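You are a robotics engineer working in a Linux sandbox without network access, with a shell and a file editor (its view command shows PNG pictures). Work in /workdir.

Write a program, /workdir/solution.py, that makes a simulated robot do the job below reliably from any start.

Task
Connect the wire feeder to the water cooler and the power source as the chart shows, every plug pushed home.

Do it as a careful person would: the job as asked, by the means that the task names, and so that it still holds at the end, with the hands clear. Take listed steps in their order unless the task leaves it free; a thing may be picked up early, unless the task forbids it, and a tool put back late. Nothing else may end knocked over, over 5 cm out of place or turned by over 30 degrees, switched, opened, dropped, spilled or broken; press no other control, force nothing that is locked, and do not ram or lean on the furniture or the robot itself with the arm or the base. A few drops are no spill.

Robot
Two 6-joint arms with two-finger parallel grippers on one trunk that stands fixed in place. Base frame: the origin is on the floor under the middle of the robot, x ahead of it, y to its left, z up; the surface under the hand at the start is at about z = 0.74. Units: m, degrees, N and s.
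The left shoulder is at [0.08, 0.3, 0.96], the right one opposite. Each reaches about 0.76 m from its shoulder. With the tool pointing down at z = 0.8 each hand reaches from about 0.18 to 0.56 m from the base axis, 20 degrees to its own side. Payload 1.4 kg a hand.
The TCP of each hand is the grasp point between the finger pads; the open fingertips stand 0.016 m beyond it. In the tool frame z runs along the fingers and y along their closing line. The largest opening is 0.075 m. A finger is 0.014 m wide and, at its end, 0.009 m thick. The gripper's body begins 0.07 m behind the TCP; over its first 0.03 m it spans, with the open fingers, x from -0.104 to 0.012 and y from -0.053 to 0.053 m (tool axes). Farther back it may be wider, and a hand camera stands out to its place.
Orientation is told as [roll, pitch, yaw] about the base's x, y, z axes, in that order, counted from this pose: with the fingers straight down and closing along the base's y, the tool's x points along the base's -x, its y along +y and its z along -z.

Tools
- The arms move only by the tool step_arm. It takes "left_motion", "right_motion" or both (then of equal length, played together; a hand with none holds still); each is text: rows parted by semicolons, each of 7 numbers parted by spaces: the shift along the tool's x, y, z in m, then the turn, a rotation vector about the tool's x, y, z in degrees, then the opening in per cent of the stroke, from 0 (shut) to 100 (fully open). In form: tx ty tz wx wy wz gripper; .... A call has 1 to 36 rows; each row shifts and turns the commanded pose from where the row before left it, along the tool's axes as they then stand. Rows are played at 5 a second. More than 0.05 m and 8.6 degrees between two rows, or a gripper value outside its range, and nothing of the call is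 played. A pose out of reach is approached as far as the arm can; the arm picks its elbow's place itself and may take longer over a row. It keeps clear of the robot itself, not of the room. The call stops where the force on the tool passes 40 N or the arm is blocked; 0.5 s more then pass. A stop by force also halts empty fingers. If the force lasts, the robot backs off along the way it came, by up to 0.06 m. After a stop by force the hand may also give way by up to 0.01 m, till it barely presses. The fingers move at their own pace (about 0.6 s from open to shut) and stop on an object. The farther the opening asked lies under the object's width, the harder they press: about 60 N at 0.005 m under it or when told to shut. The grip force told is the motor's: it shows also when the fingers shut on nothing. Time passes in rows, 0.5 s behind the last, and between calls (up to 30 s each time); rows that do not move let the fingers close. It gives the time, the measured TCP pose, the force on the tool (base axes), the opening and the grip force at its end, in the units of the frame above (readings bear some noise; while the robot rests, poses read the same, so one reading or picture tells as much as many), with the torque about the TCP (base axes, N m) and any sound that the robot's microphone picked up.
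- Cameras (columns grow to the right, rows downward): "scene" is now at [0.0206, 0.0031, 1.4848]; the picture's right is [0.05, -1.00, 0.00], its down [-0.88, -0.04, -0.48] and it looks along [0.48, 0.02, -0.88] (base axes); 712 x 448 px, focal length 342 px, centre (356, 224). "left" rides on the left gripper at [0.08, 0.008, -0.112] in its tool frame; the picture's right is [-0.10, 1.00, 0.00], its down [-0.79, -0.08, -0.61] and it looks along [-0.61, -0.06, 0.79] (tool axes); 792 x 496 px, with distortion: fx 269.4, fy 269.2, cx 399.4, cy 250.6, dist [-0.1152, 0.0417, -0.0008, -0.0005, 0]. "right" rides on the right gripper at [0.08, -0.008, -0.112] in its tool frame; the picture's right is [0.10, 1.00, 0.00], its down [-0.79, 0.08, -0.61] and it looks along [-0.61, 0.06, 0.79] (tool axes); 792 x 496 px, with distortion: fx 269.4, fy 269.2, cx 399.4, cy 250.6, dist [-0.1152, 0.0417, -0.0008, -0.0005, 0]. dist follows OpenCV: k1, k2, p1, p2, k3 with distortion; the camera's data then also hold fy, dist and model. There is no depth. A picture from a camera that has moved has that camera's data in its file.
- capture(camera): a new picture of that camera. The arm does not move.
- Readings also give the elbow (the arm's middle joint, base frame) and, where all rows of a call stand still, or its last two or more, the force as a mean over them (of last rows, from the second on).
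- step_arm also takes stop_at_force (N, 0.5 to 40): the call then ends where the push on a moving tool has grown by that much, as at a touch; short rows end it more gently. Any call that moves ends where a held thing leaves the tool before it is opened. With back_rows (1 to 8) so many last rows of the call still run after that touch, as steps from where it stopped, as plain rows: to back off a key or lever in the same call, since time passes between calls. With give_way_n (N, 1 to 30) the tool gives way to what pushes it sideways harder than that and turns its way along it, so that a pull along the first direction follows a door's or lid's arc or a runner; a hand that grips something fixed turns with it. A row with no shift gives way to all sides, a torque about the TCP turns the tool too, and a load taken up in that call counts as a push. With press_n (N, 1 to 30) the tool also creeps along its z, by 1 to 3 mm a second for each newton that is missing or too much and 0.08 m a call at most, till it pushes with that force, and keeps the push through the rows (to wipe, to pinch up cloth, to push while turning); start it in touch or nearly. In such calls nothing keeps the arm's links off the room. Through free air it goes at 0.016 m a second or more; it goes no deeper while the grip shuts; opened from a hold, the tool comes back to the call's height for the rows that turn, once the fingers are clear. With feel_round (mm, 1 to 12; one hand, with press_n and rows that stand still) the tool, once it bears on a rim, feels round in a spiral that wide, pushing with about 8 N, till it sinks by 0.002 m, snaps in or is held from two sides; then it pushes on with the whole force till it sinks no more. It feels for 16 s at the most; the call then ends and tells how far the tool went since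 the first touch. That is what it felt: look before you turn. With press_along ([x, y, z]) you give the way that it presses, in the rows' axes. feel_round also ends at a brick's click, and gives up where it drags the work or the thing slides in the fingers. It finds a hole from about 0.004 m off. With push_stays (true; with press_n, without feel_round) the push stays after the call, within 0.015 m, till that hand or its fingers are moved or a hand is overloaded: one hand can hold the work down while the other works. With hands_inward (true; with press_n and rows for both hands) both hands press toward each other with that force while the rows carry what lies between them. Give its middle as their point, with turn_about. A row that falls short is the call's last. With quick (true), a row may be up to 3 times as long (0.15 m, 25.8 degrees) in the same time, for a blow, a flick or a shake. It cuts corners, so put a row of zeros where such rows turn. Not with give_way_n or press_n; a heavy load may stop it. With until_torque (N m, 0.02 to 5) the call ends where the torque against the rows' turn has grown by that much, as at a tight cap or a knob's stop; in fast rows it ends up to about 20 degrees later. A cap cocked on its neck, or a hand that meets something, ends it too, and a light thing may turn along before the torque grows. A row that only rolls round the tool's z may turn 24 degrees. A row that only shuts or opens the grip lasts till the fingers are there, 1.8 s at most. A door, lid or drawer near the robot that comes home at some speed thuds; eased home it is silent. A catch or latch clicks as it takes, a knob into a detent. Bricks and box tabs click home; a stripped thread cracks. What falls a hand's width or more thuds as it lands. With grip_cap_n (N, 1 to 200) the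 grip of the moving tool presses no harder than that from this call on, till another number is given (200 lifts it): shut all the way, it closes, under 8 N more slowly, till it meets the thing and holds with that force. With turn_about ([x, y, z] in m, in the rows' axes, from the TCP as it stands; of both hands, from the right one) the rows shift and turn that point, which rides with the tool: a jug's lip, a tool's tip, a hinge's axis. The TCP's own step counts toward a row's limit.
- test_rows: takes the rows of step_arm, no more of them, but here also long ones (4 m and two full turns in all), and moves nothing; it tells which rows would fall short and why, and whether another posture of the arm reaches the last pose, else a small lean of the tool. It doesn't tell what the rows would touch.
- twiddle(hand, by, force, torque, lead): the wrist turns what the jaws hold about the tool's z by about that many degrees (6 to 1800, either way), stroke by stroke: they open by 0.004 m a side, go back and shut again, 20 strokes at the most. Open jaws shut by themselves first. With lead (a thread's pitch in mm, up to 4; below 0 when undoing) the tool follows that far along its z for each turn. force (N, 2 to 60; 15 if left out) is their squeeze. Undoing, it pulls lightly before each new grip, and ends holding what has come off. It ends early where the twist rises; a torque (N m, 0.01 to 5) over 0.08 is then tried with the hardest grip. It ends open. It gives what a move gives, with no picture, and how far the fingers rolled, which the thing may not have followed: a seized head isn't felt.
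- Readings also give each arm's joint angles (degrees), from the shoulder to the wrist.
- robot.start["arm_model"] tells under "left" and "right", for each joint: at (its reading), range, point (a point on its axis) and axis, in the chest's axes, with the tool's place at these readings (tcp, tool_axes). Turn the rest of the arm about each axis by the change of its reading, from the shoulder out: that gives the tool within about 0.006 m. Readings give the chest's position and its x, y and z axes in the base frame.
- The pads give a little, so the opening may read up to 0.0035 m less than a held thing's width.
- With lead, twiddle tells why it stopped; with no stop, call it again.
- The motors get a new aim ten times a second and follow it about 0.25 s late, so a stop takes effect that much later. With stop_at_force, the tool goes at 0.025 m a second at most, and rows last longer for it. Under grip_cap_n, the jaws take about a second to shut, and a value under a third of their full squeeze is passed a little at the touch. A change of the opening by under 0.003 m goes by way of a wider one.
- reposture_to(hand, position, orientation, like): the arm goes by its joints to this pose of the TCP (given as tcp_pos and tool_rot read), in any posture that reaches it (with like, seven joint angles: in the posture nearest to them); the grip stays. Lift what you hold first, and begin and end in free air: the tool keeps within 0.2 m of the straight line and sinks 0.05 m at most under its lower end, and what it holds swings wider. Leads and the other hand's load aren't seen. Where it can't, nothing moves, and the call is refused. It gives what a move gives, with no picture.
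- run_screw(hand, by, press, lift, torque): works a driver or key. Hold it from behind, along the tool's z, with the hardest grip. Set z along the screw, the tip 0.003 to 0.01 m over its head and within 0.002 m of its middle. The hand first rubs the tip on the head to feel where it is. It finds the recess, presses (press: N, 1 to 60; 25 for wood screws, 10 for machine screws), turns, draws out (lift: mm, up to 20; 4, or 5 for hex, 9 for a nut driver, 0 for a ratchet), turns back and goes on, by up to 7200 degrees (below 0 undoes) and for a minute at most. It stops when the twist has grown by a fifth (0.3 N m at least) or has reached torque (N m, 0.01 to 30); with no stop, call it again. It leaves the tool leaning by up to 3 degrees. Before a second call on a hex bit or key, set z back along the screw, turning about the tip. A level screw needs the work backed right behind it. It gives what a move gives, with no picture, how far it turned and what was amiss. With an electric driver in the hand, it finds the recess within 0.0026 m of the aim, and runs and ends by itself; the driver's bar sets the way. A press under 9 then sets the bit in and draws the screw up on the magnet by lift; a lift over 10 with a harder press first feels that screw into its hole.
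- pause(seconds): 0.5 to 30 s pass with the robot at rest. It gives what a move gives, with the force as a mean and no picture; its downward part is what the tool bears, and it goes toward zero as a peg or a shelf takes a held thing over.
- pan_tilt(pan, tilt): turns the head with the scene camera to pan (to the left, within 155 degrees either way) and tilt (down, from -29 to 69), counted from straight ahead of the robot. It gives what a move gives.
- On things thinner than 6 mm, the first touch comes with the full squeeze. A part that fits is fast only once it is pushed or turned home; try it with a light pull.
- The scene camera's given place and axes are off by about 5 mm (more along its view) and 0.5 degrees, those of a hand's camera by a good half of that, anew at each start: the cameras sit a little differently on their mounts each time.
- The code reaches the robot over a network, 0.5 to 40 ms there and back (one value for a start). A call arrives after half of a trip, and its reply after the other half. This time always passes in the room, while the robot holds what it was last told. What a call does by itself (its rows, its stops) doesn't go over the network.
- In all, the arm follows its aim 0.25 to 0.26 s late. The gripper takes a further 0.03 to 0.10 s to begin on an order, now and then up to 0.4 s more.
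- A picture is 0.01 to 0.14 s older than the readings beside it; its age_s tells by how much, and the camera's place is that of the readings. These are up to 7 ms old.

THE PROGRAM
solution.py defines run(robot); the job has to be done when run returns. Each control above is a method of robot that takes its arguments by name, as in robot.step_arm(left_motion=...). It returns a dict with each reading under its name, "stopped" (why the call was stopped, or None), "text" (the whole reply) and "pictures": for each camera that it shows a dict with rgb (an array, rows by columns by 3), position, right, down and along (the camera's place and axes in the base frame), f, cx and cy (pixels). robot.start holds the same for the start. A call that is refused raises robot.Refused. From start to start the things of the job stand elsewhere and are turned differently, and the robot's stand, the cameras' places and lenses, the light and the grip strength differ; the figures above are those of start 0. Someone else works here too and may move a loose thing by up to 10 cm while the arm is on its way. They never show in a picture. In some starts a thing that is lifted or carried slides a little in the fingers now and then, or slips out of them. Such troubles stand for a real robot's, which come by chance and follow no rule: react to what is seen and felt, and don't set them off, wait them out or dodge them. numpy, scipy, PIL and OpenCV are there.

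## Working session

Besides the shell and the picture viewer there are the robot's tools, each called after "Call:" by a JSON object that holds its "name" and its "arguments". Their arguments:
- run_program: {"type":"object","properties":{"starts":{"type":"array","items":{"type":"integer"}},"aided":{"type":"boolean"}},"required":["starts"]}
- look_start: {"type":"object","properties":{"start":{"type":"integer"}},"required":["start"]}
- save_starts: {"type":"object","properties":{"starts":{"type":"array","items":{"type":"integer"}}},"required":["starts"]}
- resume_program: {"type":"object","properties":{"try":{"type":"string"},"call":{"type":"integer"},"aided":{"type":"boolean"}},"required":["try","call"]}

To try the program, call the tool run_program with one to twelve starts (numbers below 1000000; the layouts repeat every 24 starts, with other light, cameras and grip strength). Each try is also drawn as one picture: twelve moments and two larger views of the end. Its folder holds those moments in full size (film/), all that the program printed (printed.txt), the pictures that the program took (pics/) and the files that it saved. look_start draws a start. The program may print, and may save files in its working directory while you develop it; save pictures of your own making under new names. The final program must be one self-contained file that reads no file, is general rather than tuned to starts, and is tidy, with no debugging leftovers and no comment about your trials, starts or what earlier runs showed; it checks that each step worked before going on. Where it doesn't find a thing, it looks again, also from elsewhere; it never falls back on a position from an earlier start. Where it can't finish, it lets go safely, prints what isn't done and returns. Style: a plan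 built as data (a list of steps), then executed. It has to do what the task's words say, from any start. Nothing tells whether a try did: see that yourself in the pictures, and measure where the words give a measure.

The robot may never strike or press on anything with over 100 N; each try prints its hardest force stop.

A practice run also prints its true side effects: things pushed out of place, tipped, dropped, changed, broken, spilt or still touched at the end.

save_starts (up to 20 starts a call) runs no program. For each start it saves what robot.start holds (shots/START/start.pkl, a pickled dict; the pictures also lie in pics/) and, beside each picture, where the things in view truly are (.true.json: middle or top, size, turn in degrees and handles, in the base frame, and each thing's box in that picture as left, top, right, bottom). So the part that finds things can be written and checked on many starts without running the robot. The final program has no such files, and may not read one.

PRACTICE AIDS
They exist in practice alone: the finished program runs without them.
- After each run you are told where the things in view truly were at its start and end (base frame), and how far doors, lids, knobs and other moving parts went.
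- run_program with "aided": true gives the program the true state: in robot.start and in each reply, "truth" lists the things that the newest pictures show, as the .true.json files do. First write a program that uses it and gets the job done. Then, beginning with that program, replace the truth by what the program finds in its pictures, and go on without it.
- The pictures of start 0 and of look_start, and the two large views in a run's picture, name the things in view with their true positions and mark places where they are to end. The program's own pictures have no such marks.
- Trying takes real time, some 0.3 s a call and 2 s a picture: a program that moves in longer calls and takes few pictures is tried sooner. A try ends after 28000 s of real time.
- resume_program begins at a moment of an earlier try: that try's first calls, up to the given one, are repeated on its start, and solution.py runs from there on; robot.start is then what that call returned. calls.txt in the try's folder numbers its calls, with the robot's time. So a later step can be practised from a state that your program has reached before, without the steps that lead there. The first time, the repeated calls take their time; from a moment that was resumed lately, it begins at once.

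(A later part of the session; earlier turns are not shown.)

```bash
cd /workdir; ls; wc -l src/*.py; cat src/p7_job.py
```

```text
dev
old
pics
runs
shots
solution.py
src
start0
   317 src/p1_model.py
   189 src/p2_view.py
   242 src/p3_calib.py
   278 src/p4_leads.py
   275 src/p5_motion.py
   361 src/p6_holds.py
   548 src/p7_job.py
  2210 total
# ------------------------------------------------------------------------------ the job

STILL = level(0, 0, 0, 0)
MOVES, SEARCHES, STROKES = 20, 2, 10
FLEX = 0.0003  # how far an arm bends, unknown to its readings, for each newton
PUSHES = ((7, 0.0006), (13, 0.0015), (20, 0.003), (26, 0.003), (31, 0.003), (35, 0.003))  # newtons, and the depth they must reach
PULLS = (4, 10, 16, 22)
INWARD = np.array([MM, 0, 0])
WIGGLE = 2 * DEG * np.array([(1, 0), (0, 1), (-1, 0), (0, -1), (0, 0)])


class Push:
    """Feels for a socket with a held plug, and pushes it home. Places are those of its tip in the socket's frame."""

    def __init__(self, job, side, mouth, plug):
        self.job, self.body, self.side, self.mouth, self.plug = job, job.body, side, mouth, plug
        self.frame = level(*mouth.at, mouth.heading)
        self.likeliest = MM * np.array([0, 0.5 + 0.7 * SIDES[side], 0.5])
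        self.wind_up = np.zeros(3)
        self.lag = STILL

    @property
    def tip(self):
        return (self.frame.inverse() @ self.job.tool(self.side) @ self.plug).at

    @property
    def clicked(self):
        return "snap" in self.body.heard

    def tool_at(self, place, tilt=(0, 0)):
        return self.mouth.moved(self.frame.axes @ place).nudged([0, 0, 0, 0, *tilt]) @ self.plug.inverse()

    def command(self, place, force=0, tilt=(0, 0)):
        """What keeps the soft wrist at a place while the tip bears on with a force."""
        q = backward(self.side, self.job.as_read(self.side, self.tool_at(place + self.wind_up, tilt)))
        tips = forward(self.side, q + 1e-5 * np.vstack([np.zeros(6), np.eye(6)])).points([self.plug.at])[:, 0]
        torque = (tips[1:] - tips[0]) / 1e-5 @ self.mouth.ahead * force
        return forward(self.side, q + torque / JOINT_STIFFNESS) @ self.lag

    def play(self, *commands):
        self.body.play({self.side: commands}, pace=0.2)

    def run_up(self, place):
        """Draws back and comes slowly up to a place, so that the joints' friction always acts the same way."""
        back = np.r_[place[0] - 0.005, self.tip[1:]]
        self.play(self.command(back), *(self.command(place - short * INWARD) for short in (8, 8, 6.5, 5, 3.5, 2, 1, 0)))
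        self.wind_up += 0.7 * (place - self.tip)

    def find_rim(self):
        """Touches the socket beside its hole. Returns how deep that is."""
        beside = self.likeliest + [0, -0.007 * SIDES[self.side], 0.002]
        self.job.settle(self.side, self.tool_at(beside - 16 * INWARD))
        self.lag = self.body.read[self.side].inverse() @ self.body.aim[self.side]
        self.run_up(beside - 8 * INWARD)
        for depth in range(-5, 10, 2):
            self.play(self.command(beside + (depth - 1) * INWARD), self.command(beside + depth * INWARD))
            if self.tip[0] < (depth - 2.3) * MM:
                break
        force = PUSHES[0][0]
        self.play(self.command(self.tip + INWARD, force / 2), self.command(self.tip + 2 * INWARD, force))
        return self.tip[0] - FLEX * force

    def drive(self, rim):
        """Pushes ever harder, as long as the plug seems to be in the hole, till it clicks. Returns how deep it has gone."""
        entry = self.tip
        depth = entry[0] - rim
        for force, least in PUSHES:
            last = -1
            while last + 0.001 < depth < 0.035 and not self.clicked:
                place = self.tip + 2 * INWARD + 0.25 * (entry - self.tip) * [0, 1, 1]
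                rising = [self.command(place - INWARD, force - 3)] if last < 0 else []
                self.play(*rising, *(self.command(place, force, tilt) for tilt in (WIGGLE if force > 30 else WIGGLE[-1:])))
                last, depth = depth, self.tip[0] - FLEX * force - rim
            if depth < least:
                break
        return depth

    def run(self):
        rim = self.find_rim()
        spots = MM * grid([0], np.arange(-8, 8.1, 0.5), np.arange(-8, 8.1, 0.5))
        chance = (1 + np.square((spots - self.likeliest) / 0.005).sum(1)) ** -2
        for _ in range(STROKES):
            aim = spots[np.argmax(chance)] + [rim, 0, 0.0007]
            self.run_up(aim - 3 * INWARD)
            self.play(*(self.command(aim + depth * INWARD) for depth in (-2, -1, 0, 1)))
            touch = self.tip
            depth = self.drive(rim)
            if self.clicked:
                return self.play(self.command(np.r_[rim + depth, touch[1:]]))
            if depth > PUSHES[-1][1]:
                for pull in PULLS:
                    if self.tip[0] > rim:
                        self.play(self.command(self.tip - 6 * INWARD, -pull))
                raise Setback("the plug did not click home")
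            apart = np.square(spots - touch)[:, 1:].sum(1)
            chance *= 1 - 0.95 * np.exp(-apart / 0.002 ** 2)
            chance *= 1 - 0.5 * np.exp(-np.square(spots + [0, 0, 0.0007] - aim)[:, 1:].sum(1) / 0.001 ** 2)
            if depth > PUSHES[0][1]:
                chance *= 0.2 + np.exp(-apart / 0.003 ** 2)
        raise Setback("the plug did not find the socket")


class Job:
    def __init__(self, robot):
        self.robot = robot
        self.body = Body(robot)
        mounts = {side: self.body.read[side].inverse() @ View(side, robot.start["pictures"][side]).read for side in SIDES}
        self.calibration = Calibration(self.body.read, mounts)
        self.drift = {side: STILL for side in SIDES}
        self.mounted = set()
        self.arms = []
        self.seated = []
        self.holds = {}
        self.tried = []
        self.misses = self.searches = 0
        self.way_out = {}

    # --- seeing

    def view(self, camera, picture=None):
        """A picture with its pose, its looks and the robot marked in it."""
        view = View(camera, picture or self.robot.capture(camera=camera)["pictures"][camera])
        if camera in SIDES and camera not in self.mounted and self.body.opening[camera] > STROKE - 0.002:
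            if self.calibration.fit_mount(view, STROKE):
                self.mounted.add(camera)
        view.pose = self.calibration.camera(view)
        view.mark_trunk()
        for side in SIDES:
            if side == camera:
                view.mark_hand(self.calibration.mount[side], self.body.opening[side])
            else:
                centres, radii = self.balls(side)
                view.mark_balls(centres, radii + 0.008)
        view.classify()
        return view

    def look(self, camera, picture=None, wide=False):
        """A picture that has also been used to correct the calibration."""
        view = self.view(camera, picture)
        if camera == "scene" and not self.holds:
            self.calibration.find_machines(view)
        view.anchored = self.calibration.update(view, view.robot, wide)
        if camera in SIDES and not view.anchored:
            view.anchored = self.calibration.update(view, view.robot, wide=True)
        if camera in SIDES:
            self.drift[camera] = view.pose @ self.calibration.camera(view).inverse()
        return view

    def bench(self, camera):
        return Bench(self.look(camera), self.calibration, self.seated)

    def lookout(self, side, wanted):
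        """The pose with room for an arm that comes nearest to the wanted (back, left, heading, lean) at the feeder."""
        places = grid(np.arange(0.1, 0.25, 0.03), np.arange(-0.48, 0.49, 0.04), wanted[2] + np.arange(-40, 41, 20) * DEG,
                      np.array([10, 28, 47]) * DEG)
        back, left, heading, lean = places.T
        spots = self.calibration.panel("feeder") @ level(-back, left, 0.11 - 0.06 * lean, heading)
        tools = Pose(spots.at, tool_axes(spots.heading, lean))
        gap = self.room(side).clearance_at(tools, STROKE)
        merit = np.minimum(gap, 0.035) - np.abs(places - wanted) @ [0.05, 0.02, 0.01, 0.01]
        best = np.argmax(np.where(gap > 0.02, merit, -1))
        return (tools[best], merit[best]) if gap[best] > 0.02 else (None, -1)

    def benches(self):
        """The bench as the head sees it, then as a hand sees it toward the left and toward the right."""
        yield self.bench("scene")
        for way in SIDES.values():
            lookouts = {side: self.lookout(side, (0.17, -0.05 * way, 90 * DEG * way, 28 * DEG)) for side in self.arms}
            side = max(lookouts, key=lambda side: lookouts[side][1])
            if lookouts[side][0] is not None:
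                self.go({side: lookouts[side][0]})
                bench = self.bench(side)
                self.park(side)
                yield bench

    # --- moving

    def joints(self, side):
        return self.calibration.true_joints(side, self.body.read[side])

    def balls(self, side):
        return self.calibration.balls(side, self.joints(side), self.body.opening[side])

    def tool(self, side):
        return self.drift[side] @ self.calibration.true_tool(side, self.body.read[side])

    def as_read(self, side, tool):
        return self.calibration.read_tool(side, self.drift[side].inverse() @ tool)

    def room(self, side, alone=False):
        far = other(side)
        if alone:
            return Room(side, self.calibration, self.seated)
        return Room(side, self.calibration, self.seated, self.balls(far), self.hanging(far).at if list(self.holds) == [far] else -UP)

    def room_beside(self, side, far_tool):
        """An arm's room when the other arm's tool is at a pose."""
        far = other(side)
        return Room(side, self.calibration, self.seated, self.calibration.balls(far, self.calibration.joints(far, far_tool), 0.03))

    def anchor(self, colour):
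        """Where the cable leaves the lead's seated plug, if there is one."""
        return next((socket_outlet(self.calibration, *end) for end in self.seated if end[0] == colour), None)

    def outlet(self, side):
        return self.holds[side].outlet(self.tool(side) @ self.holds[side].in_hand)

    def hanging(self, side):
        """Poses along the lead that hangs from this hand, down to the tip of its other plug."""
        return dangling(self.outlet(side), self.holds[side].hanging_length)

    @property
    def cable(self):
        """How much cable there is between the hands, or between one hand and the other plug."""
        return CABLE_LENGTH + sum(hold.cable - CABLE_LENGTH for hold in self.holds.values())

    def go(self, goals, pace=1.0):
        """Takes one arm or both by a clear way to tool poses."""
        goal = np.array([self.calibration.joints(side, tool) for side, tool in goals.items()])
        if overstretched(goal).any():
            raise Setback("a place is out of reach")
        movers = [Mover(self.room(side, alone=len(goals) == 2), max(self.body.opening[side], self.body.grip[side]),
                        self.holds[side].load if side in self.holds else np.zeros((0, 3))) for side in goals]
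        ties = []
        for side in set(goals) & set(self.holds):
            ties = [self.anchor(self.holds[side].colour), *(self.outlet(far) for far in self.holds if far not in goals)]
        ties = [tie.points([(STIFF_END, 0, 0)])[0] for tie in ties if tie]
        route = Router(movers, ties, tether_length(self.cable)).route(np.array([self.joints(side) for side in goals]), goal)
        self.drift.update({side: STILL for side in goals})
        self.body.move({side: forward(side, self.calibration.read_joints(side, route[:, i])) for i, side in enumerate(goals)},
                       pace=pace, rest=1)
        for side in goals:
            if np.linalg.norm(self.body.read[side].at - self.body.aim[side].at) > 0.03:
                raise Setback(f"the {side} arm fell short")

    def glide(self, side, *tools, pace=0.5, **options):
        self.body.move({side: [self.as_read(side, tool) for tool in tools]}, pace=pace, **options)

    def settle(self, side, tool, within=0.0007):
        """Glides to a pose, and makes up for what the soft joints leave short."""
        for _ in range(3):
            self.glide(side, tool, rest=1)
            if not within < np.linalg.norm(self.tool(side).at - tool.at) < 0.008:
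                break

    def park(self, side):
        missing = PARKED - self.calibration.read_joints(side, self.joints(side))
        if np.abs(missing).max() > 6 * DEG:
            self.go({side: self.calibration.tool(side, self.joints(side) + missing)})

    # --- choosing what to take

    def open_machines(self, colour):
        return [machine for machine, _ in CHART[colour] if (colour, machine) not in self.seated]

    def free_ends(self, bench, colour):
        """The sightings of a lead's ends that are in no socket."""
        lead, anchor = LEADS[colour], self.anchor(colour)
        ends = bench.ends(lead)
        if anchor:
            ends = [end for end in ends if 0.15 < np.linalg.norm((end.plug.at - anchor.at)[:2]) < CABLE_LENGTH + lead.length + 0.01]
            return (ends or sorted(bench.lost_ends(lead), key=lambda end: -np.linalg.norm(end.plug.at - anchor.at)))[:1]
        if len(ends) < 2:
            ends += [lost for lost in bench.lost_ends(lead) if all(np.linalg.norm(lost.plug.at - end.plug.at) > 0.2 for end in ends)]
        return ends[:2]

    def holds_in_view(self, bench, colour):
        anchor, holds = self.anchor(colour), []
        for end in self.free_ends(bench, colour):
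            for side in self.arms:
                room, machine = self.room(side), self.open_machines(colour)[0] if anchor else machine_for(colour, side)
                holds += moving_holds(room, colour, machine, end, anchor)
                if anchor and end.match > 0 and side == own_side(colour, machine):
                    holds += ready_holds(room, colour, machine, end)
        return holds

    def worth(self, hold):
        """A hold's merit, less something if it is like one that has been tried, if its plug is in doubt or if it is the other arm's end."""
        alike = sum((side, ready) == (hold.side, hold.ready) and np.linalg.norm(at - hold.spine.at) < 0.025 for side, ready, at in self.tried)
        inward = max(-SIDES[hold.side] * hold.spine.ahead @ self.calibration.panel("feeder").axes[:, 1], 0)
        return hold.merit - 0.008 * alike ** 2 - (alike > 2) - 0.04 * max(0.5 - hold.sighting.match, 0) - 0.008 * inward

    def choose_hold(self, colour):
        """The best hold on a lead that lies on the bench; or None. While no plug of it can be had, the hands look too."""
        best = None
        for bench in self.benches():
            holds = [hold for hold in self.holds_in_view(bench, colour) if self.worth(hold) > -0.3]
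            best = max(filter(None, [best, *holds]), key=self.worth, default=None)
            if best and best.sighting.match > 0:
                break
        return best

    # --- handling leads

    def aim_again(self, hold):
        """The hold, corrected sideways by a look from close behind."""
        bench, lead = self.bench(hold.side), hold.lead
        if hold.behind > lead.length:
            spine, match = bench.cable_near(lead, hold.spine)
        else:
            plug, match = bench.plug_near(lead, hold.sighting.plug)
            spine = plug @ hold.sighting.plug.inverse() @ hold.spine
        if match > PLUG_MATCH:
            spine = spine.moved((spine.inverse() @ hold.spine).at[0] * spine.ahead)
            if room_to_grasp(self.room(hold.side), hold.tools_at(spine), hold.radius) > -0.001:
                return replace(hold, spine=spine)
        if bench.shows("wood", hold.spine.points(grid(np.linspace(-0.015, 0.015, 7), [0], [0]))).mean() > 0:
            raise Setback("it is not where it was seen")
        return hold

    def touch_down(self, side, tool, above):
        """Lowers the tool to a pose, or till it bears on something. Returns how far it stays above the pose."""
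        self.way_out[side] = above
        self.glide(side, tool.toward(above, 0.85), tool.toward(above, 0.55), rest=1)
        with suppress(Setback):
            self.glide(side, tool, pace=0.1, stop_at_force=15)
        return (self.tool(side).at - tool.at)[2]

    def close_on(self, hold, plug):
        """Shuts the fingers on a lead whose plug is at this pose, and notes how it then lies between them."""
        self.body.set_grip(hold.side, 0)
        width = self.body.opening[hold.side]
        if not -0.0045 < width - 2 * hold.radius < 0.002:
            raise Setback("the fingers did not close on it alone")
        plug = self.tool(hold.side).inverse() @ plug
        plug = Pose(plug.at * [1, 0, 1], spin(1, np.arctan2(plug.ahead[0], plug.ahead[2]) - np.pi / 2))
        self.holds[hold.side], self.misses = replace(hold, plug=plug, width=width), 0

    def pick_up(self, colour):
        hold = self.choose_hold(colour)
        if not hold:
            self.searches += 1
            raise Setback(f"the {colour} lead is not in view and in reach")
        side = hold.side
        self.tried.append((side, hold.ready, hold.spine.at))
        self.body.grip[side] = open_for(hold.radius)
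        self.go({side: hold.tools_at(hold.spine)[1]})
        hold = self.aim_again(hold)
        too_high = self.touch_down(side, *hold.tools_at(hold.spine))
        self.close_on(replace(hold, ready=hold.ready and too_high < 0.0075), hold.spine @ level(hold.behind, 0, 0, 0))
        self.back_away()

    def put_down(self, hold):
        room, taker = self.room(hold.side), self.room(own_side(hold.colour, hold.machine), alone=True)
        tool, above = hold.tools_at(*place_to_lay(room, self.bench("scene"), hold, taker, self.anchor(hold.colour)))
        hanging = self.outlet(hold.side).at[2] > TABLE + hold.cable
        for pose in [*(lowering_poses(room, hold, self.outlet(hold.side), above) if hanging else ()), above]:
            self.go({hold.side: pose}, pace=0.5)
        self.touch_down(hold.side, tool.toward(above, 0.04), above)
        del self.holds[hold.side]

    def hoist(self, hold):
        """Lifts a lead by its held end till it hangs free. What lies on it slides off."""
        room, spot = self.room(hold.side), hanging_spot(self.room(other(hold.side), alone=True), hold.lead)
        for tool in filter(None, (leaving_pose(room, hold, self.outlet(hold.side), spot), hoisting_pose(room, hold, spot))):
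            self.go({hold.side: tool}, pace=0.5)

    def spread(self):
        """Brings both hands to where the lead sags between them, high over the bench."""
        middle = self.calibration.front @ level(-0.18, -self.calibration.front.at[1], 0.36, 0)
        self.go({side: spread_pose(self.room(side, alone=True), hold, middle, self.cable) for side, hold in self.holds.items()})

    def let_go(self, hold):
        """Of two held ends, lets this one hang from the other."""
        side, keeper = hold.side, self.holds[other(hold.side)]
        high = hoisting_pose(self.room(keeper.side, alone=True), keeper, hanging_spot(self.room(side, alone=True), hold.lead))
        low = releasing_pose(self.room_beside(side, high), hold, keeper.outlet(high @ keeper.in_hand), self.cable)
        self.spread()
        self.go({keeper.side: high, side: low})
        del self.holds[side]
        self.body.set_grip(side, STROKE)
        self.glide(side, low.moved(0.07 * (low @ hold.in_hand).axes[:, 2]))

    def watch_hanging(self, side, lead, plug):
        """Finds a hanging plug, and waits till it has stopped swinging."""
        last = np.zeros(2)
        for _ in range(8):
            sight = Sight(self.view(side))
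            seen, _, match = fit_hanging([sight], lead, plug, 0.07)
            if match < PLUG_MATCH:
                raise Setback("the plug does not hang where it should")
            pixel = sight.view.project(seen.at - lead.length / 2 * seen.ahead)[0]
            if np.linalg.norm(pixel - last) < 2.5:
                break
            last = pixel
            self.body.wait(1.5)
        return seen

    def take_hanging(self, far):
        """Takes the plug that hangs from the other hand's hold, ready for its socket, after a look at it from three sides."""
        side, lead = other(far.side), far.lead
        self.body.grip[side] = STROKE
        plug, sights = facing(self.room(side), lead, self.hanging(far.side)[-1]), []
        self.go({side: taking_poses(lead, plug)[0]})
        plug = facing(self.room(side), lead, self.watch_hanging(side, lead, plug))
        self.way_out[side], *lookouts, _ = taking_poses(lead, plug)
        for tool in lookouts:
            self.glide(side, tool, pace=0.7, rest=1)
            sights.append(Sight(self.look(side)))
        plug, cable, match = fit_hanging(sights, lead, plug, 0.025)
        if match < PLUG_MATCH:
            raise Setback("the plug does not hang still")
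        self.settle(side, taking_poses(lead, clear_of_cable(lead, plug, cable))[-1])
        self.close_on(replace(far, side=side, machine=machine_for(far.colour, side), behind=lead.hold_at, radius=lead.radius,
                              flip=0, lean=lead.lean, roll=0, cable=CABLE_LENGTH, ready=True), plug)
        rise = Sight(self.view(side)).rise_of(lead, self.tool(side) @ self.holds[side].plug)
        if abs(rise) > 0.006:
            del self.holds[side]
            raise Setback("the plug does not lie right between the fingers")
        del self.way_out[side]

    def plug_in(self, hold):
        """Takes a held plug to its socket, with the other end following if that is held too, and pushes it home."""
        side, partner = hold.side, self.holds.get(other(hold.side))

        def mouth_now():
            return plugging_pose(self.room(side, alone=True), hold.lead, self.calibration.socket(hold.machine, hold.colour), hold.plug)[0]

        mouth = mouth_now()
        goals = {side: mouth.moved(0.008 * UP - 0.028 * mouth.ahead) @ hold.plug.inverse()}
        hold.ready = False
        if partner:
            goals[partner.side] = following_pose(self.room_beside(partner.side, goals[side]), partner,
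                                                 socket_outlet(self.calibration, hold.colour, hold.machine))
            self.spread()
        self.go(goals)
        if abs(self.body.opening[side] - hold.width) > 0.002:
            raise Setback("the plug has slid in the fingers")
        self.look(side)
        mouth = mouth_now()
        self.way_out[side] = mouth.moved(-0.03 * mouth.ahead) @ hold.plug.inverse()
        Push(self, side, mouth, hold.plug).run()
        self.seated.append((hold.colour, hold.machine))
        del self.holds[side]
        self.way_out[side] = self.tool(side).moved(0.035 * mouth.axes[:, 2] - 0.02 * mouth.ahead)

    def back_away(self):
        while self.way_out:
            self.glide(*self.way_out.popitem())

    def check_holds(self):
        """Notes what has slid in the fingers or out of them."""
        for side, hold in list(self.holds.items()):
            width = self.body.opening[side]
            if width < 0.004:
                print(f"The {hold.colour} lead has slipped out of the {side} hand.")
                del self.holds[side]
            elif abs(width - hold.width) > 0.002:
                hold.ready = False

    def free_hands(self):
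        """Opens, backs away and parks each hand that has nothing to hold, in spite of setbacks."""
        for _ in range(3):
            try:
                self.check_holds()
                free = [side for side in SIDES if side not in self.holds]
                for side in free:
                    if self.body.grip[side] == 0:
                        self.body.set_grip(side, min(STROKE, self.body.opening[side] + 0.015))
                self.back_away()
                for side in free:
                    self.park(side)
                return
            except Setback as setback:
                print(f"Freeing the hands: {setback}")

    def attempt(self, action, *details):
        try:
            action(*details)
        except (Setback, ValueError) as setback:
            print(f"Setback: {setback}")
        self.free_hands()

    def next_move(self, colour):
        """Does the next thing toward seating a lead. Both plugs are taken ready first, so that neither end falls off the bench."""
        holds = sorted(self.holds.values(), key=lambda hold: (hold.ready, hold.machine != "feeder"))
        if not holds:
            self.pick_up(colour)
        elif len(holds) == len(self.open_machines(colour)) and holds[0].ready:
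            self.plug_in(holds[0])
        elif len(holds) == 2:
            self.let_go(holds[0])
            self.take_hanging(holds[1])
        elif self.anchor(colour) or self.misses > 4:
            self.put_down(holds[0])
        else:
            self.misses += 1 if holds[0].sighting.match > 0 else 5
            self.hoist(holds[0])
            self.take_hanging(holds[0])

    def lay_all_down(self):
        for side in 2 * list(self.holds):
            if side in self.holds:
                self.attempt(self.let_go if len(self.holds) == 2 else self.put_down, self.holds[side])
        self.holds.clear()
        self.free_hands()

    def look_close(self, side):
        tool, _ = self.lookout(side, (0.1, 0.12 * SIDES[side], 0, 47 * DEG))
        if tool:
            self.go({side: tool})
            if self.look(side, wide=True).anchored and side not in self.arms:
                self.arms.append(side)

    # --- the steps

    def get_bearings(self):
        """Finds the machines, and the errors of the cameras and of the arms."""
        pictures = self.robot.start["pictures"]
        self.look("scene", pictures["scene"])
        self.arms = [side for side in SIDES if self.look(side, pictures[side], wide=True).anchored]
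        self.free_hands()
        self.look("scene")
        for side in SIDES:
            self.attempt(self.look_close, side)

    def lay_out(self, colour):
        """Lays one end of a lead out to the side, where it stays in reach when the other leads hang over the bench."""
        self.tried = []
        for _ in range(0 if self.anchor(colour) else 3):
            if not self.holds:
                self.attempt(self.pick_up, colour)
        self.lay_all_down()

    def connect(self, colour):
        """Brings this lead's plugs into their sockets, unless they sit there."""
        self.tried, self.searches = [], 0
        for _ in range(MOVES):
            if self.searches < SEARCHES and self.open_machines(colour):
                self.attempt(self.next_move, colour)
        self.lay_all_down()

    def report(self):
        for colour, ends in CHART.items():
            for machine in self.open_machines(colour):
                print(f"Not done: the {colour} lead is not in {dict(ends)[machine]} of the {machine}.")


def make_plan():
    """The leads go in from right to left, and lower sockets before the ones over them. A second round makes good what is missing."""
    right, left = [("connect", colour) for colour in ("black", "green", "grey")], [("connect", "blue"), ("connect", "red")]
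    return [("get_bearings",), *right, ("lay_out", "red"), *left, *right, *left, ("report",)]


def run(robot):
    job = Job(robot)
    for action, *details in make_plan():
        getattr(job, action)(*details)
```

```bash
cd /workdir; cat src/p6*.py
```

```text
# ------------------------------------------------------------------------------ choosing holds

ENOUGH_ROOM = 0.002
PLENTY_OF_ROOM = 0.014
RESTING_BEND = 0.085
ABOUT_TURN = level(0, 0, 0, np.pi)
DOWNWARD = Pose(np.zeros(3), spin(1, np.pi / 2))


def grasp(spine, radius, lean, roll):
    """The tool that holds a lying lead there, with a fingertip on the bench, and the tool lifted from there."""
    axes = tool_axes(spine.heading, lean, roll)
    upward = (spin(2, spine.heading) @ spin(0, roll))[..., 2]
    height = 0.003 * np.abs(axes[..., 2, 0]) + (radius + 0.003) * np.abs(axes[..., 2, 1]) - 0.017 * axes[..., 2, 2]
    tool = Pose(spine.at + ((TABLE + height - spine.at[..., 2]) / upward[..., 2])[..., None] * upward, axes)
    return tool, tool.moved(0.065 * upward - 0.012 * spine.ahead)


def open_for(radius):
    return 2 * radius + 0.013


@dataclass
class Hold:
    """A way to hold one end of a lead: by its plug, ready for a socket, or just so as to move it.

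    The spine is the pose on the lying lead between the fingers, so far behind the plug's tip, with x toward it. The hand
    faces the same way unless it is flipped. The cable is what there is of it between the hold and the lead's other plug.
    """
    side: str
    colour: str
    machine: str
    sighting: Sighting
    spine: Pose
    behind: float
    radius: float
    flip: float
    lean: float
    roll: float
    cable: float
    merit: float
    ready: bool = False
    plug: Pose = None
    width: float = 0.0

    @property
    def lead(self):
        return LEADS[self.colour]

    def tools_at(self, spine, roll=None):
        return grasp(spine @ level(0, 0, 0, self.flip), self.radius, self.lean, self.roll if roll is None else roll)

    @property
    def in_hand(self):
        """The spine in the tool's frame."""
        spine = level(0, 0, TABLE + self.radius, 0)
        return self.tools_at(spine, 0.0)[0].inverse() @ spine

    def outlet(self, spine):
        """Where the cable sets out toward the lead's other end."""
        return spine @ level(min(self.behind - self.lead.length, 0), 0, 0, np.pi)

    @property
    def hanging_length(self):
        return self.cable + self.lead.length

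    @property
    def load(self):
        tip = self.in_hand.points([(min(self.behind, 0.12), 0, 0)])
        return np.vstack([self.outlet(self.in_hand).points([(STIFF_END, 0, 0)]), tip])


def other_machine(colour, machine):
    return next(name for name, _ in CHART[colour] if name != machine)


def machine_for(colour, side):
    return next(machine for machine, _ in CHART[colour] if own_side(colour, machine) == side)


def own_side(colour, machine):
    """Which of a lead's two sockets, the left or the right, is the one in this machine."""
    order = list(MACHINES)
    return "left" if order.index(machine) < order.index(other_machine(colour, machine)) else "right"


def tether_length(cable):
    return cable - 2 * STIFF_END - 0.02


def resting_curve(calibration, colour, machine, length):
    """The pose, so far along the cable, of a lead that sits in this machine and bends round toward its other one."""
    way = SIDES[own_side(colour, machine)]
    angle = min(length / RESTING_BEND, np.pi / 2)
    aside = length + RESTING_BEND * (1 - np.cos(angle) - angle)
    return socket_outlet(calibration, colour, machine) @ level(RESTING_BEND * np.sin(angle), way * aside, 0, way * angle)


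def station(calibration, side):
    """Where a plug's tip is best laid for the arm on that side: out at the end of the row of machines, pointing away."""
    if side == "left":
        return calibration.front @ level(-0.19, bench_end(calibration) - 0.03, 0, np.pi / 2)
    return calibration.front @ level(-0.18, -0.5, 0, -np.pi / 2)


def bench_end(calibration):
    return (calibration.front.inverse() @ calibration.panel("cooler")).at[1] + WALL


def off_the_bench(calibration, points):
    """How far points lie outside the free strip between the machines and the bench's edge."""
    return Box(calibration.front, (-0.22, -0.62, -1), (-0.07, bench_end(calibration) - 0.02, 1)).distance(points).clip(0)


def nominal_plug(lead):
    """Where a plug lies in the tool's frame when it is held ready."""
    tool, _ = grasp(level(0, 0, TABLE + lead.radius, 0), lead.radius, lead.lean, 0.0)
    return tool.inverse() @ level(lead.hold_at, 0, TABLE + lead.radius, 0)


def room_to_grasp(room, tools, radius):
    opening = open_for(np.max(radius))
    return np.minimum(np.minimum(*(room.clearance_at(tool, opening) for tool in tools)), PLENTY_OF_ROOM)


def crowding(room, bench, lead, spine, radius, tool):
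    """How much other leads are in the way of a hand that comes down on this one, counted as a loss of room."""
    beside = grid((-0.006, 0.002, 0.01), (-0.012, -0.006, 0.006, 0.012))
    beside = beside + np.asarray(radius)[..., None, None] * np.sign(beside) * [0, 1]
    camera = tool @ level(*GRIPPER_BALLS[-1, :3], 0)
    under_camera = bench.clutter(lead, Pose(camera.at, spine.axes), grid((-0.012, 0, 0.012), (-0.016, -0.008, 0, 0.008, 0.016)))
    return (0.018 * bench.clutter(lead, spine, beside) + 0.008 * under_camera * (camera.at[..., 2] < TABLE + 0.045)
            + 0.5 * (0.005 - room.gap_to_loops(tool, hand_balls(0.03))).clip(0, 0.05))


def plug_crowding(bench, lead, plug):
    """The same for other leads that a plug rests on or against."""
    return 0.012 * bench.clutter(lead, plug, grid(-lead.length * np.linspace(0, 1.2, 7), np.linspace(-1, 1, 5) * (lead.radius + 0.003)))


def plugging_pose(room, lead, socket, held):
    """The socket, rolled about its axis so that the hand has most room, and how much that is."""
    rolls = np.arange(-50, 51, 5) * DEG
    mouths = socket @ Pose(np.zeros(3), spin(0, rolls))
    gap = np.min([room.clearance_at(mouths.moved(depth * socket.ahead) @ held.inverse(), opening)
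                  for depth, opening in ((lead.pin, open_for(lead.radius)), (-0.04, 2 * lead.radius))], 0)
    gap[overstretched(room.calibration.joints(room.side, mouths.moved(0.04 * socket.ahead) @ held.inverse()))] = -1
    best = np.argmax(np.minimum(gap, 0.008) - 0.005 * np.abs(rolls))
    return mouths[best], gap[best]


def ready_holds(room, colour, machine, sighting):
    """The holds from which a plug can be pushed into a socket."""
    lead = LEADS[colour]
    rolls = np.arange(-30, 31, 7.5) * DEG
    spine = sighting.plug @ level(-lead.hold_at, 0, 0, 0)
    tools = grasp(spine, lead.radius, lead.lean, rolls)
    gap = room_to_grasp(room, tools, lead.radius)
    merit = (gap - 0.012 * np.abs(rolls) - plug_crowding(sighting.bench, lead, sighting.plug)
             - crowding(room, sighting.bench, lead, spine, lead.radius, tools[0]))
    return [Hold(room.side, colour, machine, sighting, spine, lead.hold_at, lead.radius, 0.0, lead.lean, rolls[i],
                 CABLE_LENGTH, merit[i], ready=True) for i in np.flatnonzero(gap > ENOUGH_ROOM)]


def moving_holds(room, colour, machine, sighting, anchor):
    """The holds for hoisting a lead or for laying its end elsewhere."""
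    lead = LEADS[colour]
    on_body = sighting.behind < lead.body[1] - 0.004
    usable = np.flatnonzero(sighting.shown & (on_body | (sighting.behind > lead.length + 0.015)))
    usable = np.r_[usable[:10], usable[10:24:2]]
    index, flip, lean, roll = grid(usable, (0, np.pi), np.arange(-20, 41, 20) * DEG, np.arange(-30, 31, 15) * DEG).T
    index = index.astype(int)
    spine, behind = sighting.spine[index], sighting.behind[index]
    radius = np.where(on_body, lead.radius, lead.cable_radius)[index]
    cable = CABLE_LENGTH - (behind - lead.length).clip(0)
    if anchor and sighting.match == 0:
        cable = np.minimum(cable, np.linalg.norm(spine.at - anchor.at, axis=1) + 0.02)
    tools = grasp(spine @ level(0, 0, 0, flip), radius, lean, roll)
    gap = room_to_grasp(room, tools, radius)
    merit = (gap - 0.03 * roll ** 2 - 0.005 * np.abs(roll) - 0.002 * np.abs(lean) - 0.05 * behind - 0.1 * (behind - 0.14).clip(0) - 0.01
             - crowding(room, sighting.bench, lead, spine, radius, tools[0]))
    pinches = on_body[index] | (np.abs(roll) < 20 * DEG)
    return [Hold(room.side, colour, machine, sighting, spine[i], behind[i], radius[i], flip[i], lean[i], roll[i],
                 cable[i], merit[i]) for i in np.flatnonzero(pinches & (gap > ENOUGH_ROOM))]


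def room_to_hover(room, hold, tools):
    """What there is of room for a hand that holds an end over the bench, as a merit."""
    tips = tools.points(hold.load)[:, 1]
    gap = np.min([room.clearance_at(tools, 2 * hold.radius)] + [box.distance(tips) - 0.01 for box in room.firm], 0)
    balls = np.vstack([hand_balls(2 * hold.radius), np.column_stack([hold.load, [0.01, 0.01]])])
    soft_gap = room.gap_to_loops(tools, balls)
    return np.where(gap > 0.008, np.minimum(gap, 0.02), -1) + np.minimum(soft_gap, 0.01) + 2 * np.minimum(soft_gap, 0)


def room_to_lay(room, bench, hold, spines, roll):
    """What there is of room on the bench for the hand and the end that it lays down, as a merit."""
    tools = hold.tools_at(spines, roll)
    gap = room_to_grasp(room, tools, hold.radius)
    tips = spines @ level(min(hold.behind, 0.2), 0, 0, 0)
    return (np.where(gap > ENOUGH_ROOM, gap / 2, -1) - crowding(room, bench, hold.lead, spines, hold.radius, tools[0]) / 2
            - (0.02 - np.min([box.distance(tips.at) for box in room.firm], 0)).clip(0) - plug_crowding(bench, hold.lead, tips))


def place_to_lay(room, bench, hold, taker, anchor):
    """Where to lay a held end so that the taker (a room) can then hold its plug ready: the spine and the roll.

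    That is near its station or, if the lead's other plug sits in its socket (the anchor), near its resting curve.
    """
    lead, calibration = hold.lead, room.calibration
    wanted = station(calibration, hold.side) @ level(-hold.behind, 0, 0, 0)
    if anchor:
        wanted = resting_curve(calibration, hold.colour, other_machine(hold.colour, hold.machine), hold.cable - 0.02)
    dx, dy, swing = grid(np.arange(-0.3, 0.081, 0.02), np.arange(-0.16, 0.161, 0.02), np.arange(-60, 61, 10) * DEG).T
    spines = wanted @ level(dx, dy, TABLE + hold.radius - wanted.at[2], swing)
    plugs = spines @ level(min(hold.behind, 0.2), 0, 0, 0)
    grips = plugs @ level(-lead.hold_at, 0, 0, 0)
    roll, ease = room.least_turn((0, -20, 20), lambda roll: hold.tools_at(spines, roll)[0])
    merit = (-0.06 * np.abs(dx) - 0.04 * np.abs(dy) - 0.012 * np.abs(swing) + ease
             - 0.4 * (off_the_bench(calibration, plugs.at) + off_the_bench(calibration, spines.at))
             - 0.3 * (0.03 - np.linalg.norm(spines.at - hold.spine.at, axis=1)).clip(0)
             - 0.3 * (0.04 - room.across_to_loops(grips, np.arange(-0.14, 0, 0.04))).clip(0)
             - 0.6 * (0.035 - room.across_to_loops(grips, np.arange(-0.02, 0.061, 0.02))).clip(0))
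    if anchor:
        ties = [outlet.points([(STIFF_END, 0, 0)])[..., 0, :] for outlet in (hold.outlet(spines), anchor)]
        merit -= np.linalg.norm(ties[0] - ties[1], axis=-1) > tether_length(hold.cable)
    keep = np.argsort(0.012 * RANDOM.uniform(size=len(merit)) - merit)[:600]
    spines, plugs, grips, roll = spines[keep], plugs[keep], grips[keep], roll[keep]
    tools = grasp(grips, lead.radius, lead.lean, 0.0)
    merit = (merit[keep] + room_to_lay(room, bench, hold, spines, roll) - crowding(room, bench, lead, grips, lead.radius, tools[0])
             + room_to_grasp(taker, tools, lead.radius).clip(-0.03)
             - 0.02 * bench.clutter(lead, plugs, grid(np.arange(-0.16, 0.01, 0.02), np.arange(-0.03, 0.031, 0.006))))
    best = np.argmax(merit)
    if merit[best] < -0.5:
        raise Setback("there is no place to lay it down")
    return spines[best], roll[best]


def holding_pose(room, hold, outlets, merit):
    """The tool pose, with room and at ease, that puts a held end's outlet at the best of these poses."""
    tools = outlets @ hold.outlet(hold.in_hand).inverse()
    q = room.calibration.joints(room.side, tools)
    cramped = 0.03 * (-15 * DEG - q[:, 1]).clip(0) + 0.08 * (np.abs(q[:, 4] - np.pi / 2) - 50 * DEG).clip(0)
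    merit = merit + np.minimum(room.leeway(q), 0.055) - ~room.reaches(tools) - cramped
    keep = np.argsort(-merit)[:600]
    merit = merit[keep] + room_to_hover(room, hold, tools[keep])
    if merit.max() < -0.5:
        raise Setback(f"there is no room for the {room.side} hand with its end")
    return tools[keep[np.argmax(merit)]]


def following_pose(room, hold, far):
    """Where a hand can hold its end at ease while the cable runs to it from a far outlet."""
    back, left, height, heading = grid(np.arange(0.1, 0.29, 0.02), np.arange(-0.66, 0.61, 0.02), (0.07, 0.1, 0.13, 0.16),
                                       np.arange(-120, 121, 10) * DEG).T
    spines = room.calibration.front @ level(-back, left, TABLE + height - SOCKET_ROW, heading)
    own = hold.outlet(spines)
    chord = own.at - far.at
    leaving, arriving = (wrapped(heading - np.arctan2(chord[:, 1], chord[:, 0])) for heading in (far.heading, spines.heading))
    at_ease = 0.95 * hold.cable * (1 - (2 * leaving ** 2 - leaving * arriving + 2 * arriving ** 2) / 30)
    stretch = np.linalg.norm(chord + STIFF_END * (own.ahead - far.ahead), axis=1) - tether_length(hold.cable)
    merit = (-0.3 * np.abs(np.linalg.norm(chord, axis=1) - at_ease) - (stretch > -0.005) - 0.1 * height
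             - 0.012 * (leaving ** 2 + leaving * arriving + arriving ** 2) - 0.2 * off_the_bench(room.calibration, spines.at))
    keep = np.argsort(-merit)[:12000]
    return holding_pose(room, hold, own[keep], merit[keep])


def attitudes(dips):
    """Poses at the origin whose x points every way at these dips (degrees), with every roll about it."""
    heading, dip, roll = grid(np.arange(0, 360, 15), dips, np.arange(0, 360, 15)).T * DEG
    return Pose(np.zeros(3), spin(2, heading) @ spin(1, dip) @ spin(0, roll))


def taking_poses(lead, plugs):
    """The tool poses by which a hand comes up to a hanging plug from the side of its z: afar, to either side, near, and holding it."""
    return [plugs @ Pose(MM * np.array([-up, aside, out]), spin(1, swing * DEG)) @ nominal_plug(lead).inverse()
            for up, aside, out, swing in ((40, 0, 85, 20), (25, 45, 65, 12), (25, -45, 65, 12), (10, 0, 40, 6), (0, 0, 0, 0))]


def clear_of_cable(lead, plug, cable):
    """The pose from which to hold a hanging plug: its own, tipped so that the hand's camera does not push a bent cable."""
    grip = plug @ level(-lead.hold_at, 0, 0, 0)
    passing = (grip.inverse() @ cable).points([(-0.12, 0, 0)])[0]
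    return grip @ Pose(np.zeros(3), spin(1, np.clip(passing[2] / -passing[0], 0, 5 * DEG))) @ level(lead.hold_at, 0, 0, 0)


def room_to_take(room, lead, plugs):
    return np.min([room.clearance_at(tools, 0.05) for tools in taking_poses(lead, plugs)], 0).clip(max=0.04)


def facing(room, lead, plug):
    """A hanging plug, rolled about its axis so that its z points to the side from which a hand can best take it."""
    plugs = plug @ Pose(np.zeros(3), spin(0, np.arange(-180, 180, 4) * DEG))
    gap = room_to_take(room, lead, plugs)
    if gap.max() < ENOUGH_ROOM:
        raise Setback("the hanging plug is out of reach")
    return plugs[np.argmax(gap)]


def hanging_spot(room, lead):
    """Where a plug is best hung up for this arm to take it: over the middle of the bench, and facing the hand."""
    way, front = SIDES[room.side], room.calibration.front
    back, aside, heading = grid(np.arange(0.11, 0.22, 0.02), np.arange(-0.1, 0.3, 0.03), np.arange(40, 150, 5) * DEG).T
    plugs = front @ level(-back, way * aside, TABLE + 0.14 - SOCKET_ROW, 0)
    plugs = level(*plugs.at.T, way * heading) @ DOWNWARD
    merit = (room_to_take(room, lead, plugs) + distances(plugs.at, room.loops).min(1).clip(max=0.05)
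             - 0.1 * np.abs(back - 0.17) - 0.1 * np.abs(plugs.at[:, 1]) + RANDOM.uniform(0, 0.003, len(back)))
    return plugs[np.argmax(merit)]


def hoisting_pose(room, hold, spot):
    """Where a hand holds its end so that the other plug hangs at a spot, with the cable bending away from the hand that is to
    take it there. If this hand keeps its hold, the two holds are to twist the cable little."""
    outlets = attitudes((0, 20, 40, 60, 75))
    outlets = outlets.moved(spot.at - dangling(outlets, hold.hanging_length).at[-1])
    sideways = outlets.ahead * [1, 1, 0]
    merit = 0.015 * (sideways @ spot.axes[:, 2]).clip(max=0) - 0.01 * np.linalg.norm(sideways, axis=1)
    if hold.ready:
        hand_side = outlets.heading - np.arctan2(outlets.axes[:, 2, 1], outlets.axes[:, 2, 2])
        merit += 0.01 * SIDES[hold.side] * wrapped(hand_side - np.pi)
    return holding_pose(room, hold, outlets, merit)


def leaving_pose(room, hold, outlet, spot):
    """Where a hand first hoists a lead, if loops lie over it on its way to the spot: short of them. Else None."""
    front = room.calibration.front
    held, wanted = (front.inverse() @ outlet).at[1], (front.inverse() @ spot).at[1]
    way = np.sign(held - wanted)
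    loops = way * front.inverse().points(room.loops[1:])[:, 1]
    between = loops[(loops > way * wanted) & (loops < way * held)]
    if len(between) == 0:
        return None
    outlets, beyond = attitudes((0, 20, 40, 60, 75)), between.max() - way * wanted + 0.07
    beyond = beyond + RANDOM.uniform(0, 0.15, len(outlets.at))
    tips = spot.at - 0.05 * UP + way * beyond[:, None] * front.axes[:, 1]
    outlets = outlets.moved(tips - dangling(outlets, hold.hanging_length).at[-1])
    return holding_pose(room, hold, outlets, 0.01 * outlets.ahead @ outlet.ahead - 0.1 * beyond)


def lowering_poses(room, hold, outlet, goal):
    """Poses by which a hand brings a hanging lead down toward a goal, so that it is drawn along the bench and not pushed."""
    foot = np.r_[dangling(outlet, hold.hanging_length).at[-1, :2], TABLE]
    for angle in (20 * DEG, 45 * DEG):
        slope = np.sin(angle) * unit((goal.at - foot) * [1, 1, 0]) + np.cos(angle) * UP
        outlets = attitudes((0, 20, 40, 60)).moved(foot + 0.95 * hold.hanging_length * slope)
        yield holding_pose(room, hold, outlets, 0.03 * outlets.axes[:, 2, 2] - 0.05 * outlets.ahead @ slope)


def spread_pose(room, hold, middle, cable):
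    """Where a hand holds its end when the lead sags between both hands, on either side of a middle."""
    inward = -SIDES[hold.side] * room.calibration.front.axes[:, 1]
    outlets = attitudes((0, 20, 40, 60)).moved(middle.at - 0.38 * cable * inward)
    return holding_pose(room, hold, outlets, 0.04 * outlets.ahead @ unit(inward - 0.7 * UP))


def releasing_pose(room, hold, far, cable):
    """Where a hand can let go of its end so that it hangs still from a far outlet."""
    end = dangling(far, cable - 0.015)[-1]
    outlets = attitudes((-30, -45, -60, -75, -89))
    outlets = outlets.moved(end.at + 0.06 * (-end.ahead - outlets.ahead))
    return holding_pose(room, hold, outlets, -0.05 * outlets.ahead @ end.ahead)
```

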